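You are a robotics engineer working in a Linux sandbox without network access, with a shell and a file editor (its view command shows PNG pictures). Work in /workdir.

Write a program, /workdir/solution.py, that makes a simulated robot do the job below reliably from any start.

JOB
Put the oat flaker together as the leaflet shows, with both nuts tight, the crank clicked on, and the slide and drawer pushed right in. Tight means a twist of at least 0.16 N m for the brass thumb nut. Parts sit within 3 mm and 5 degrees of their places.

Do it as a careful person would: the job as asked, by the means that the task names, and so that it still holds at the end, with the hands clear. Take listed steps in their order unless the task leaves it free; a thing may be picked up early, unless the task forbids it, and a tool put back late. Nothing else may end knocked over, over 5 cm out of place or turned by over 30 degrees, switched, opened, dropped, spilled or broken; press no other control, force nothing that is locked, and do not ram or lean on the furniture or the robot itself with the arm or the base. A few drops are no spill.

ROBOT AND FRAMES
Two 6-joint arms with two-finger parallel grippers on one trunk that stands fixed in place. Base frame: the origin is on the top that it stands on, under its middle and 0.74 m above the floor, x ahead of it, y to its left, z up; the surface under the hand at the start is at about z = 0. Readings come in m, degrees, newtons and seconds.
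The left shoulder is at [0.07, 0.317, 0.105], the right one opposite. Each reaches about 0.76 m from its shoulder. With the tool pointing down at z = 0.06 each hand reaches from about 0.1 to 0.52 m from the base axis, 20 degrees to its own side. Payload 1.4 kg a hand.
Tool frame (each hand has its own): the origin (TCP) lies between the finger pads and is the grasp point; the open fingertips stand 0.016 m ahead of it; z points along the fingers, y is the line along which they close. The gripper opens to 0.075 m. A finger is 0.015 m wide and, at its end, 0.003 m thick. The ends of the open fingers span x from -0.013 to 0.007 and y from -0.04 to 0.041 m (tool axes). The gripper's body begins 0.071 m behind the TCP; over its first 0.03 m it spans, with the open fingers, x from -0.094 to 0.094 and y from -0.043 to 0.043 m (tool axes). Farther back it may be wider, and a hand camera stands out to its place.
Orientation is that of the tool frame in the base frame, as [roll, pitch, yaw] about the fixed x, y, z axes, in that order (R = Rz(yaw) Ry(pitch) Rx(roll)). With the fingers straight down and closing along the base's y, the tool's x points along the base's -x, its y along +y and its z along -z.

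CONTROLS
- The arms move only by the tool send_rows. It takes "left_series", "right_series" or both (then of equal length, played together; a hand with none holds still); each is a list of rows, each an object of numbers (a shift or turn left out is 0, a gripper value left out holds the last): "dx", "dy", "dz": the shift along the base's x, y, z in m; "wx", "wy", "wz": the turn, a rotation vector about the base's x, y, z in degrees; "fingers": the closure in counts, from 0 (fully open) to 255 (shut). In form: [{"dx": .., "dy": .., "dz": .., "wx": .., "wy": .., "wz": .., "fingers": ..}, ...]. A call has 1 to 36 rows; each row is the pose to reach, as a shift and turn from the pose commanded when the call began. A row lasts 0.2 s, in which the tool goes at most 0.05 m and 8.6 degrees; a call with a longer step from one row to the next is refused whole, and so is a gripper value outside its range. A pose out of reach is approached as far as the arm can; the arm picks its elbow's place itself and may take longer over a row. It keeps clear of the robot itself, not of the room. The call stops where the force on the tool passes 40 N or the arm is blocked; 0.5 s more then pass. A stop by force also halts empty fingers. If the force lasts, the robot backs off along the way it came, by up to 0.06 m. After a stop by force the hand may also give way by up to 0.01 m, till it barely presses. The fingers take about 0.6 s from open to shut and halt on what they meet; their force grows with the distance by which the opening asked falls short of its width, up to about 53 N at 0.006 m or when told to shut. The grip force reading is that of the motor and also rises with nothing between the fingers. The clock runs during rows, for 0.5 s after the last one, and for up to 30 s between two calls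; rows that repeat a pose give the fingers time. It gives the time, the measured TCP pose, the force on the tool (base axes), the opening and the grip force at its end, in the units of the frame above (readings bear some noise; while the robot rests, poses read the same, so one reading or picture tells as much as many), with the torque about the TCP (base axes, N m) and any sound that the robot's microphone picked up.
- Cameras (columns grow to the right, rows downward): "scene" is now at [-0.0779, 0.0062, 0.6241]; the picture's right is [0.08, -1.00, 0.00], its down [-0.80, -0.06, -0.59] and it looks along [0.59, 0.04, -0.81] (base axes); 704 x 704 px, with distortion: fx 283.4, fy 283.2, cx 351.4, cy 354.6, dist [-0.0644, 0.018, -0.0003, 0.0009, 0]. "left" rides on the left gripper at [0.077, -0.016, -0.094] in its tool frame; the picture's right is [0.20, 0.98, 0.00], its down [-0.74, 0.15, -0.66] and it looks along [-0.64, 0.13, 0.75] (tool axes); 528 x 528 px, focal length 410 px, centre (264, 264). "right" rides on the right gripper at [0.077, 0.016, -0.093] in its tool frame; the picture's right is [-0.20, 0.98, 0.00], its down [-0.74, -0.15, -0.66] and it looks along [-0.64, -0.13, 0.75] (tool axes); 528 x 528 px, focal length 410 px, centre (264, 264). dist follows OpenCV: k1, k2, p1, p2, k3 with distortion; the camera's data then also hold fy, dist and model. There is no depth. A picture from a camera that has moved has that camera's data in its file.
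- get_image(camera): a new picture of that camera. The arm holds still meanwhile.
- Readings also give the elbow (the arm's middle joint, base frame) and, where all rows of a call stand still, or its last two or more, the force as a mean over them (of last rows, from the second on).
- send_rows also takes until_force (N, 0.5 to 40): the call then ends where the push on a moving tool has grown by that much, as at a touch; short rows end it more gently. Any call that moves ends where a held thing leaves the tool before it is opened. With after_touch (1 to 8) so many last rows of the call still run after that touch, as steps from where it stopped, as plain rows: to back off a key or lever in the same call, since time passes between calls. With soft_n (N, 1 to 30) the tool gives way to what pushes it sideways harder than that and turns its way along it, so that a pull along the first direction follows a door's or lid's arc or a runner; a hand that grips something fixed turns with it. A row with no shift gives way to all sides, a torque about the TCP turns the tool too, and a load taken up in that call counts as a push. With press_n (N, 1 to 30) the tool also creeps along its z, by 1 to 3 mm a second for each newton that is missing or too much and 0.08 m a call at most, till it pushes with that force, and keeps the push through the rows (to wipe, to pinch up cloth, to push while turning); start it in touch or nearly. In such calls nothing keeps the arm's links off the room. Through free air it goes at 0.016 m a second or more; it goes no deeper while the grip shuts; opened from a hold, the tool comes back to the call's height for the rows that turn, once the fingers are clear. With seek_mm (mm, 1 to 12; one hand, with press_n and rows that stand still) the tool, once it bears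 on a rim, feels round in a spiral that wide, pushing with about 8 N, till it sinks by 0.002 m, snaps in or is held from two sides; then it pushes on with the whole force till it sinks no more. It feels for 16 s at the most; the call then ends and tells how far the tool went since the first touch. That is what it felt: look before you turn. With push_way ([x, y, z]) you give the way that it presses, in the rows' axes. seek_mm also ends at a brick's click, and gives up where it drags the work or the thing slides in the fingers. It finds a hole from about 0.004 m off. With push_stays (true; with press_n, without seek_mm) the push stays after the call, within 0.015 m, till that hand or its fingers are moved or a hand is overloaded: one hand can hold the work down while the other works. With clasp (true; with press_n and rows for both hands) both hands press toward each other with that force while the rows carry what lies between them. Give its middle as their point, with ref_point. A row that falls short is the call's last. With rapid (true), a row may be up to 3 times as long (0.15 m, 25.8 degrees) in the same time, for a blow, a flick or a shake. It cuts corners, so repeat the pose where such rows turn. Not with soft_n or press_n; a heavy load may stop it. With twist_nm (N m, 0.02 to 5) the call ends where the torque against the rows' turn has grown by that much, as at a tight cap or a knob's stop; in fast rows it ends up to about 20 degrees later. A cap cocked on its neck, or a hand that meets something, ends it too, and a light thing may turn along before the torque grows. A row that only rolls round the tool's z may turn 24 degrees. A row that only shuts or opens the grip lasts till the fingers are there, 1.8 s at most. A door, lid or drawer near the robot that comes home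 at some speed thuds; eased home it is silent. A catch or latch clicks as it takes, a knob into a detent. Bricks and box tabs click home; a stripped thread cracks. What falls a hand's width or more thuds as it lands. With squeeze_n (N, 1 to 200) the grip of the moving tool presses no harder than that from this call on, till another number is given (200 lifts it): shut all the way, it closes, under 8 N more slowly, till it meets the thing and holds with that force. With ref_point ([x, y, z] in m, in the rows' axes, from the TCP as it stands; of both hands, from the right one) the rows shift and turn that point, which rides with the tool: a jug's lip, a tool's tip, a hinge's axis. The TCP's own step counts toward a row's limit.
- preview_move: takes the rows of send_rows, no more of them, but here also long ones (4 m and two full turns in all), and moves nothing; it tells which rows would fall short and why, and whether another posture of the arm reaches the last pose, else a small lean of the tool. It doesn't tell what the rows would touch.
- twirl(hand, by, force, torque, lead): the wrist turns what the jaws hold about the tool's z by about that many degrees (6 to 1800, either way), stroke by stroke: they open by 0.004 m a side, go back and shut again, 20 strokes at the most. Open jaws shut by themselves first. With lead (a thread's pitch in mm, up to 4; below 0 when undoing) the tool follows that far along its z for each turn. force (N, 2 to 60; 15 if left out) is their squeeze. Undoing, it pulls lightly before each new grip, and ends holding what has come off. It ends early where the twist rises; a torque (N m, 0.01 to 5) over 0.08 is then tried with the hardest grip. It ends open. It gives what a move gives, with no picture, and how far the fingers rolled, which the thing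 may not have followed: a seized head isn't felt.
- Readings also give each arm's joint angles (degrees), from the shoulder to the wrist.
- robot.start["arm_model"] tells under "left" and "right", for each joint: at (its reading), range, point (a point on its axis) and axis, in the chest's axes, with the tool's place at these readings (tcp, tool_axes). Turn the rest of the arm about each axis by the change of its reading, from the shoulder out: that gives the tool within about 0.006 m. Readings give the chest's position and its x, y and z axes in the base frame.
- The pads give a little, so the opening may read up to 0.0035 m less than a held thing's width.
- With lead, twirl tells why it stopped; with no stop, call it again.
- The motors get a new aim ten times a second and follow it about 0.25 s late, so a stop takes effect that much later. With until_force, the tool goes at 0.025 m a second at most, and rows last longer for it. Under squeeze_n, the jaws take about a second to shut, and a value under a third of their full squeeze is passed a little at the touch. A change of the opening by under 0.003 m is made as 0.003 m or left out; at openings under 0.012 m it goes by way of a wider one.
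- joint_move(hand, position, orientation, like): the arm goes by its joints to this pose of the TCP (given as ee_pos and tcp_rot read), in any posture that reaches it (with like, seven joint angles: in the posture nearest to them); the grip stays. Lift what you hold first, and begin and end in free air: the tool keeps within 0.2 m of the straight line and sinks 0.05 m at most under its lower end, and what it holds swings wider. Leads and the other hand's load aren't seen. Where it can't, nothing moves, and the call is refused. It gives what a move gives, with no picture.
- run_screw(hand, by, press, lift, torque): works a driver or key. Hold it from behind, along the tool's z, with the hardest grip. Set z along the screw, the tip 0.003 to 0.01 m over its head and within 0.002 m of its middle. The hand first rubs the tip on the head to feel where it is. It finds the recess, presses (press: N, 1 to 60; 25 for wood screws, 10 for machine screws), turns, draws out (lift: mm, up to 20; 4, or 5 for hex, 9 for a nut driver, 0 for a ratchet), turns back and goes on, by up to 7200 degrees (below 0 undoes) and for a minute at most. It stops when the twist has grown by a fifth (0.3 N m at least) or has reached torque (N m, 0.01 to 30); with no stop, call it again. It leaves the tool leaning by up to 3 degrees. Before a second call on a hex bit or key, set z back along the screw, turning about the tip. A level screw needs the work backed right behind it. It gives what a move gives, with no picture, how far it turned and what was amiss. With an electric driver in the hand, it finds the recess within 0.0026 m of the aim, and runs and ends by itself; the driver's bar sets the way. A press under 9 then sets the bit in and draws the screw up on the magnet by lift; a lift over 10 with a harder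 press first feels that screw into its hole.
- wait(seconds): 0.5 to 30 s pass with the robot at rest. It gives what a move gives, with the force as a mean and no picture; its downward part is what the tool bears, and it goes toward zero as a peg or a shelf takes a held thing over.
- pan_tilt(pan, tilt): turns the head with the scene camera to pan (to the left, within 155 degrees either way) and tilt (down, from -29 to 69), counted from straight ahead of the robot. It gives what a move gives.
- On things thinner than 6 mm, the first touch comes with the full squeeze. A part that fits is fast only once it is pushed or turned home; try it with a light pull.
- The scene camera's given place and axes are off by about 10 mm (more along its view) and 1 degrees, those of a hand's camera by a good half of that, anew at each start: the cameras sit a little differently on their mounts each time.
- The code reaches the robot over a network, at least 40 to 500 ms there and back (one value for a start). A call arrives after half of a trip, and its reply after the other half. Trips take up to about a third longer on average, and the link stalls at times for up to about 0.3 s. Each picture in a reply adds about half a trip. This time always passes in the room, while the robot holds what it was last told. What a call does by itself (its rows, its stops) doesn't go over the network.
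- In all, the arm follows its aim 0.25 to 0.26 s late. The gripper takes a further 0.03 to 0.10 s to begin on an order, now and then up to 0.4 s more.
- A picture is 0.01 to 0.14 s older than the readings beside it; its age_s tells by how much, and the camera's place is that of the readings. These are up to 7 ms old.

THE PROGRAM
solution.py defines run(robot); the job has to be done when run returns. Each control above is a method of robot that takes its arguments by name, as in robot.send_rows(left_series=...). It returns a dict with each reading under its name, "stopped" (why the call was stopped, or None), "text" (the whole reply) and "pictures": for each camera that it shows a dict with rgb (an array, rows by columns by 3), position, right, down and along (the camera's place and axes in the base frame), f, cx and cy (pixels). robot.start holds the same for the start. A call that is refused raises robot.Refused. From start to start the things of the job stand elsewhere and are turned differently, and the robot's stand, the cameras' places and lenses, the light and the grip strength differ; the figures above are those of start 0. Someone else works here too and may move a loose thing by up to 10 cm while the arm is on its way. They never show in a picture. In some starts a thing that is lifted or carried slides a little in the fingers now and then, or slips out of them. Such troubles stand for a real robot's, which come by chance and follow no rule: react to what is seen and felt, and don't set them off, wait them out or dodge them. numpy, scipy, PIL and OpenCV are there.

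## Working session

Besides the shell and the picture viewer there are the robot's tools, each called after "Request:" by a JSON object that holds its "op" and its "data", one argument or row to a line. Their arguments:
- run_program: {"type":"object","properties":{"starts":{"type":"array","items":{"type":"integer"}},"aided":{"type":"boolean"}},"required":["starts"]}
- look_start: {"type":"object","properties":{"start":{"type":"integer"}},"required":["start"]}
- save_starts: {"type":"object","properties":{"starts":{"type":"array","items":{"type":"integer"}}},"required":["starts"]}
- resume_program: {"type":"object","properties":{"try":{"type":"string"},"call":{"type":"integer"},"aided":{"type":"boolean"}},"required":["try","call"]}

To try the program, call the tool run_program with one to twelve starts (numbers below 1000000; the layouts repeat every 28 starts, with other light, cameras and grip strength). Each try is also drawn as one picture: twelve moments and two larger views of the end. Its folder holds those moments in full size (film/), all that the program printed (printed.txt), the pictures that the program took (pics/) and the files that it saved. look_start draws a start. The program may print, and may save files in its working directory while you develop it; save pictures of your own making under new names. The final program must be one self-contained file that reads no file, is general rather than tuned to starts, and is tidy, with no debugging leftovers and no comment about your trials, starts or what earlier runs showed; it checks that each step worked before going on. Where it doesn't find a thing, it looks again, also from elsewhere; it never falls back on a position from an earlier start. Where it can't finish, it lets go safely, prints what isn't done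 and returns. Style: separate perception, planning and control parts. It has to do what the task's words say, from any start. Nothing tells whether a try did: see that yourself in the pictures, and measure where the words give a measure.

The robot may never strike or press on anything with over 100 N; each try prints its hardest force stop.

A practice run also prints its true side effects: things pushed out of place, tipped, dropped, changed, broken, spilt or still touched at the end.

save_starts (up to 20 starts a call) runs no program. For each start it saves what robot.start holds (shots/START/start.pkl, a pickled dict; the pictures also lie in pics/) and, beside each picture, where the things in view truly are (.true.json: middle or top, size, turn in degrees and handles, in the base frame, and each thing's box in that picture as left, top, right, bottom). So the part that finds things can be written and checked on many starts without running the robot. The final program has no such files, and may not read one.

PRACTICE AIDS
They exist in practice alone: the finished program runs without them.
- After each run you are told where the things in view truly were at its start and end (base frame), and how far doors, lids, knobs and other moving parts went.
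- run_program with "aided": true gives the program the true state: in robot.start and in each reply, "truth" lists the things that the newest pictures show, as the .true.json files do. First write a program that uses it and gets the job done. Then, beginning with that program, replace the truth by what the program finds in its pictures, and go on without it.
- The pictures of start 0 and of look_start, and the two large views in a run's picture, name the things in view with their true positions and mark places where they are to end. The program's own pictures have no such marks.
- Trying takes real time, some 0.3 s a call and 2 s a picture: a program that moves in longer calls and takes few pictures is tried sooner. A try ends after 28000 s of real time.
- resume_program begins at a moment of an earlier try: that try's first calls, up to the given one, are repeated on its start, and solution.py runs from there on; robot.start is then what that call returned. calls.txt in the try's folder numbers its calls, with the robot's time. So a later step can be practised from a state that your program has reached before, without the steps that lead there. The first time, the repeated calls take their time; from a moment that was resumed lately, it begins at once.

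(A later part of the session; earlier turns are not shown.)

View /workdir/sheet074_extra0.png

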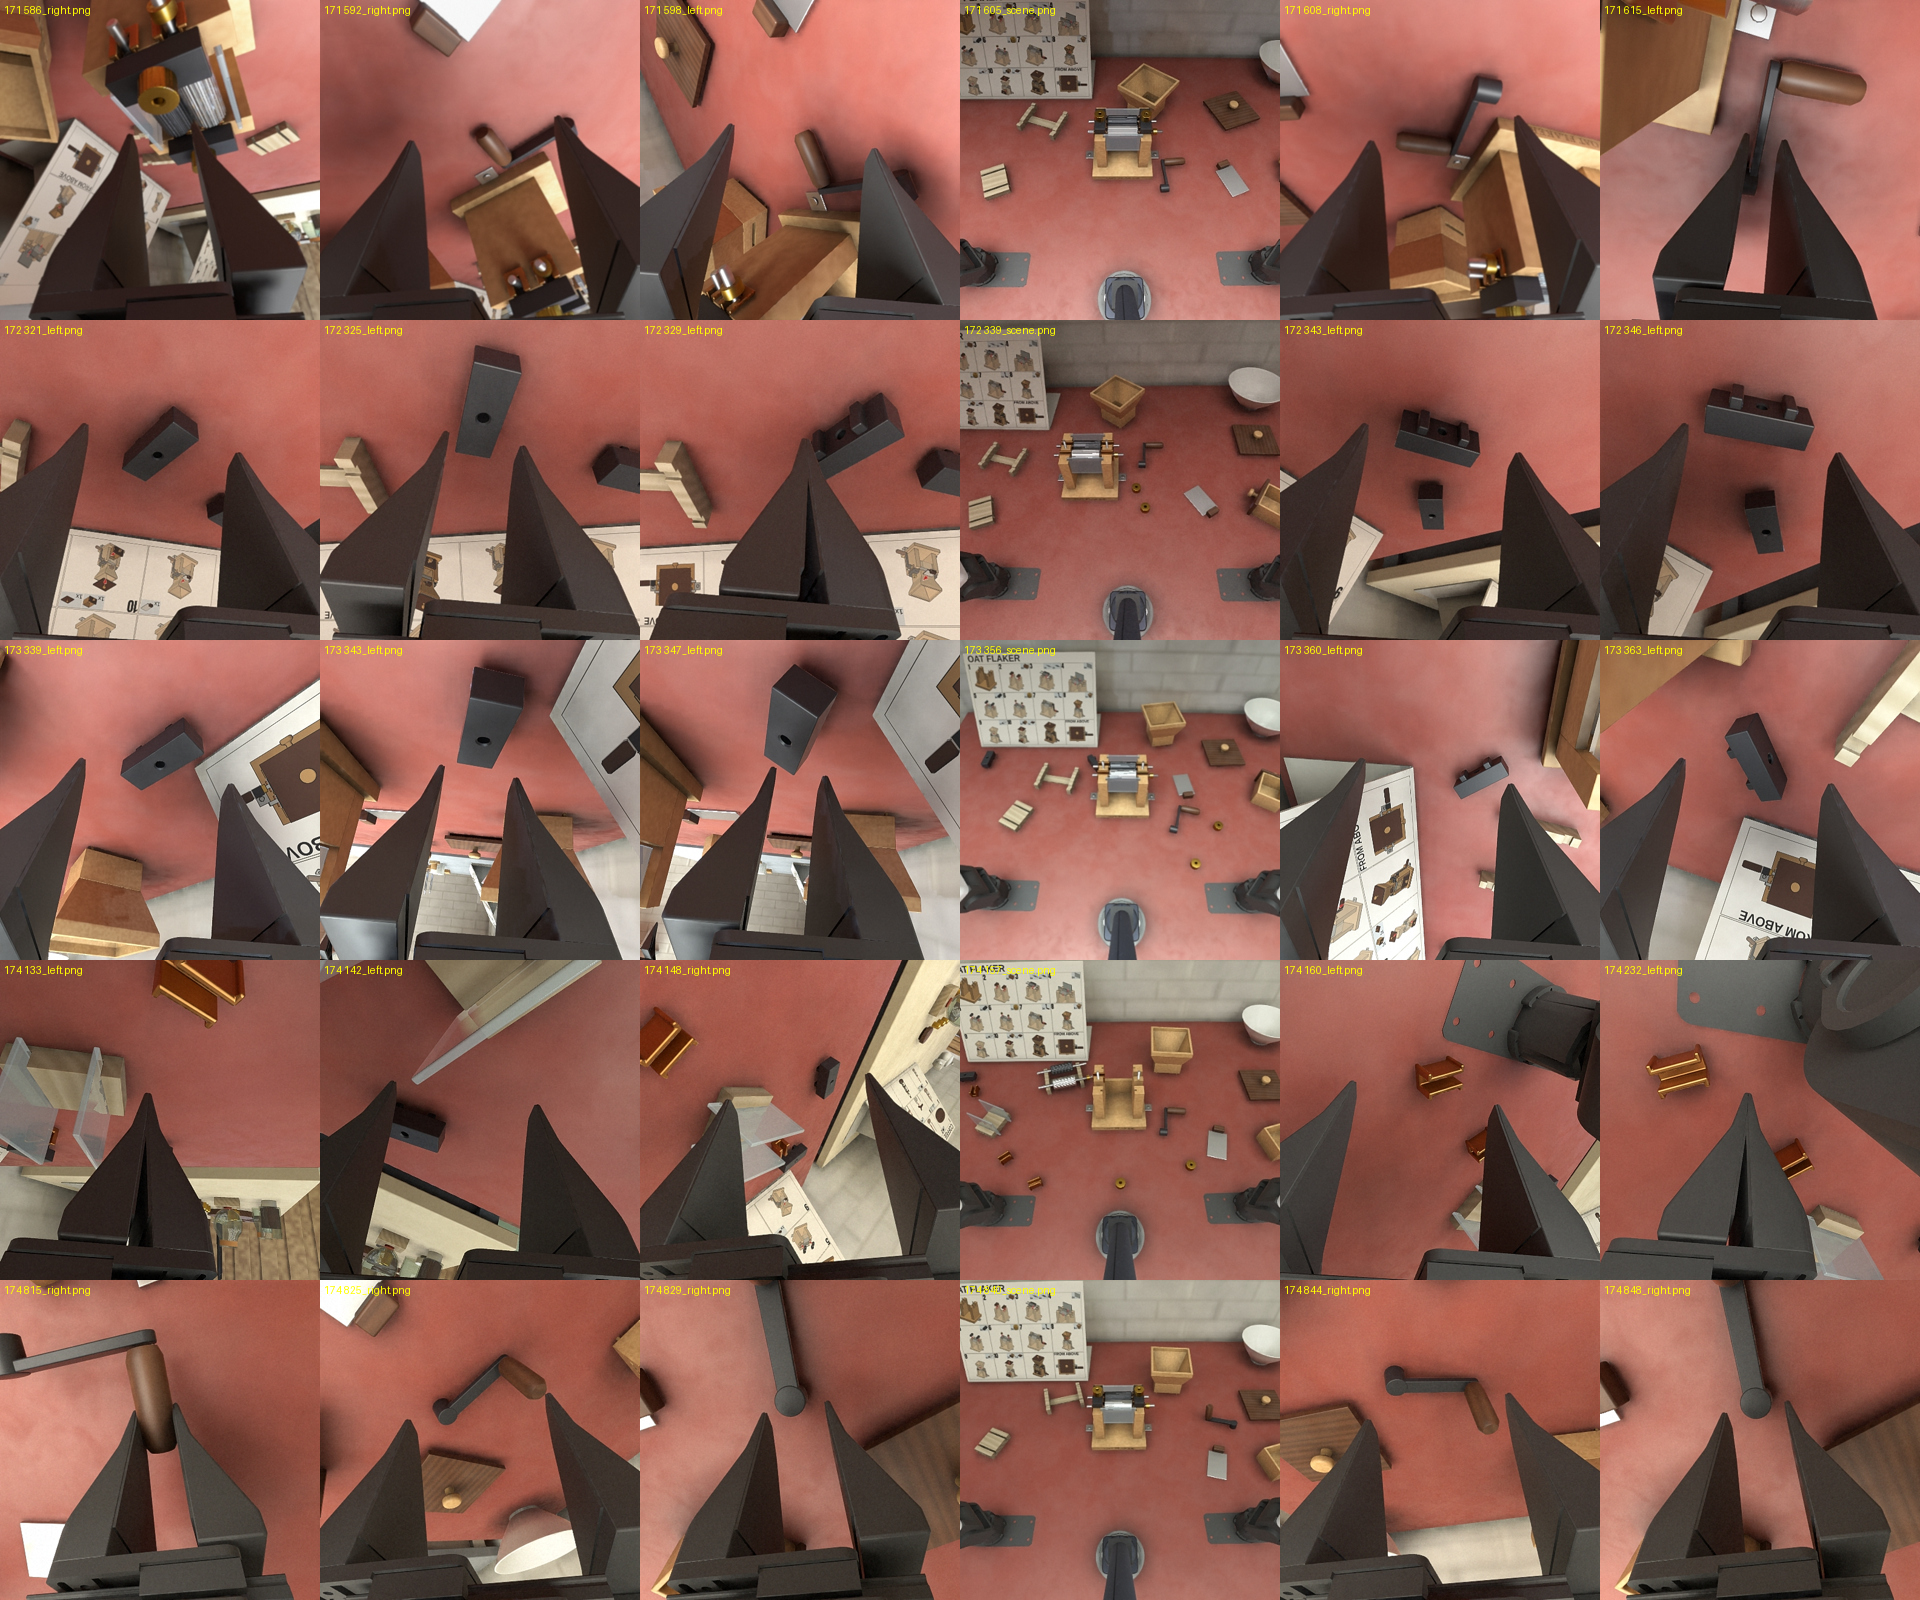

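View /workdir/sheet074_extra1.png

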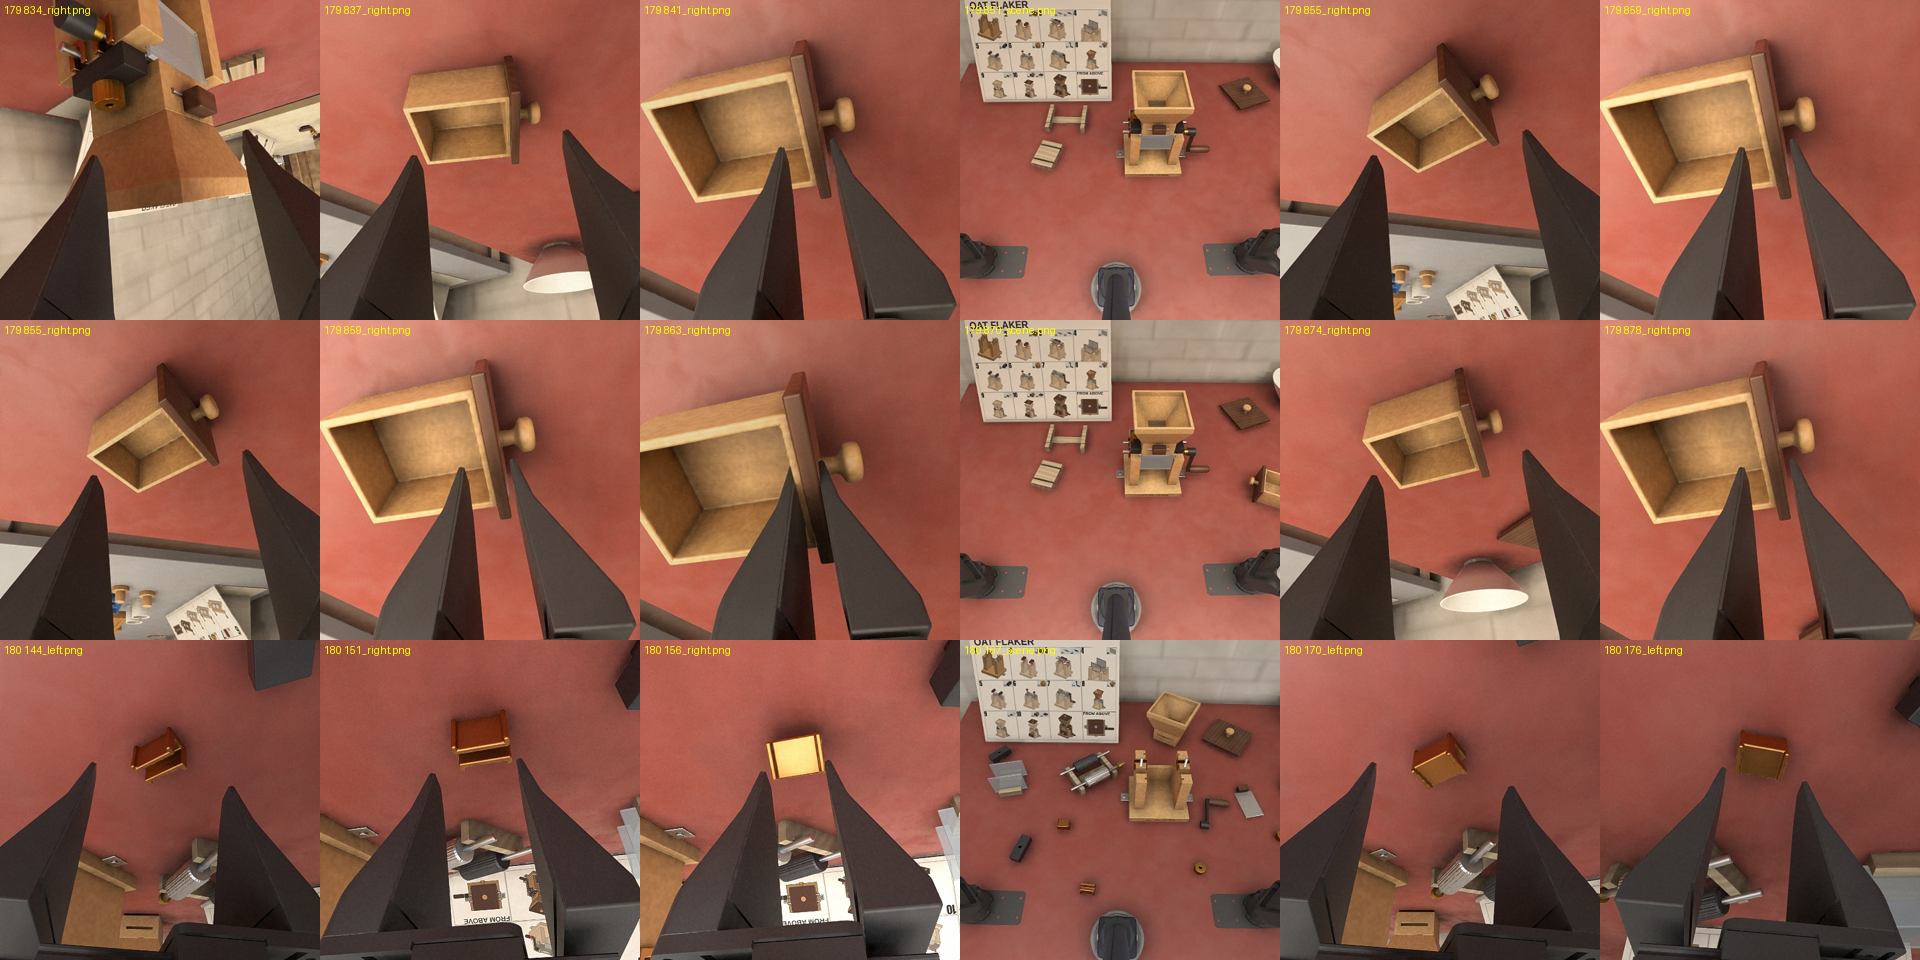

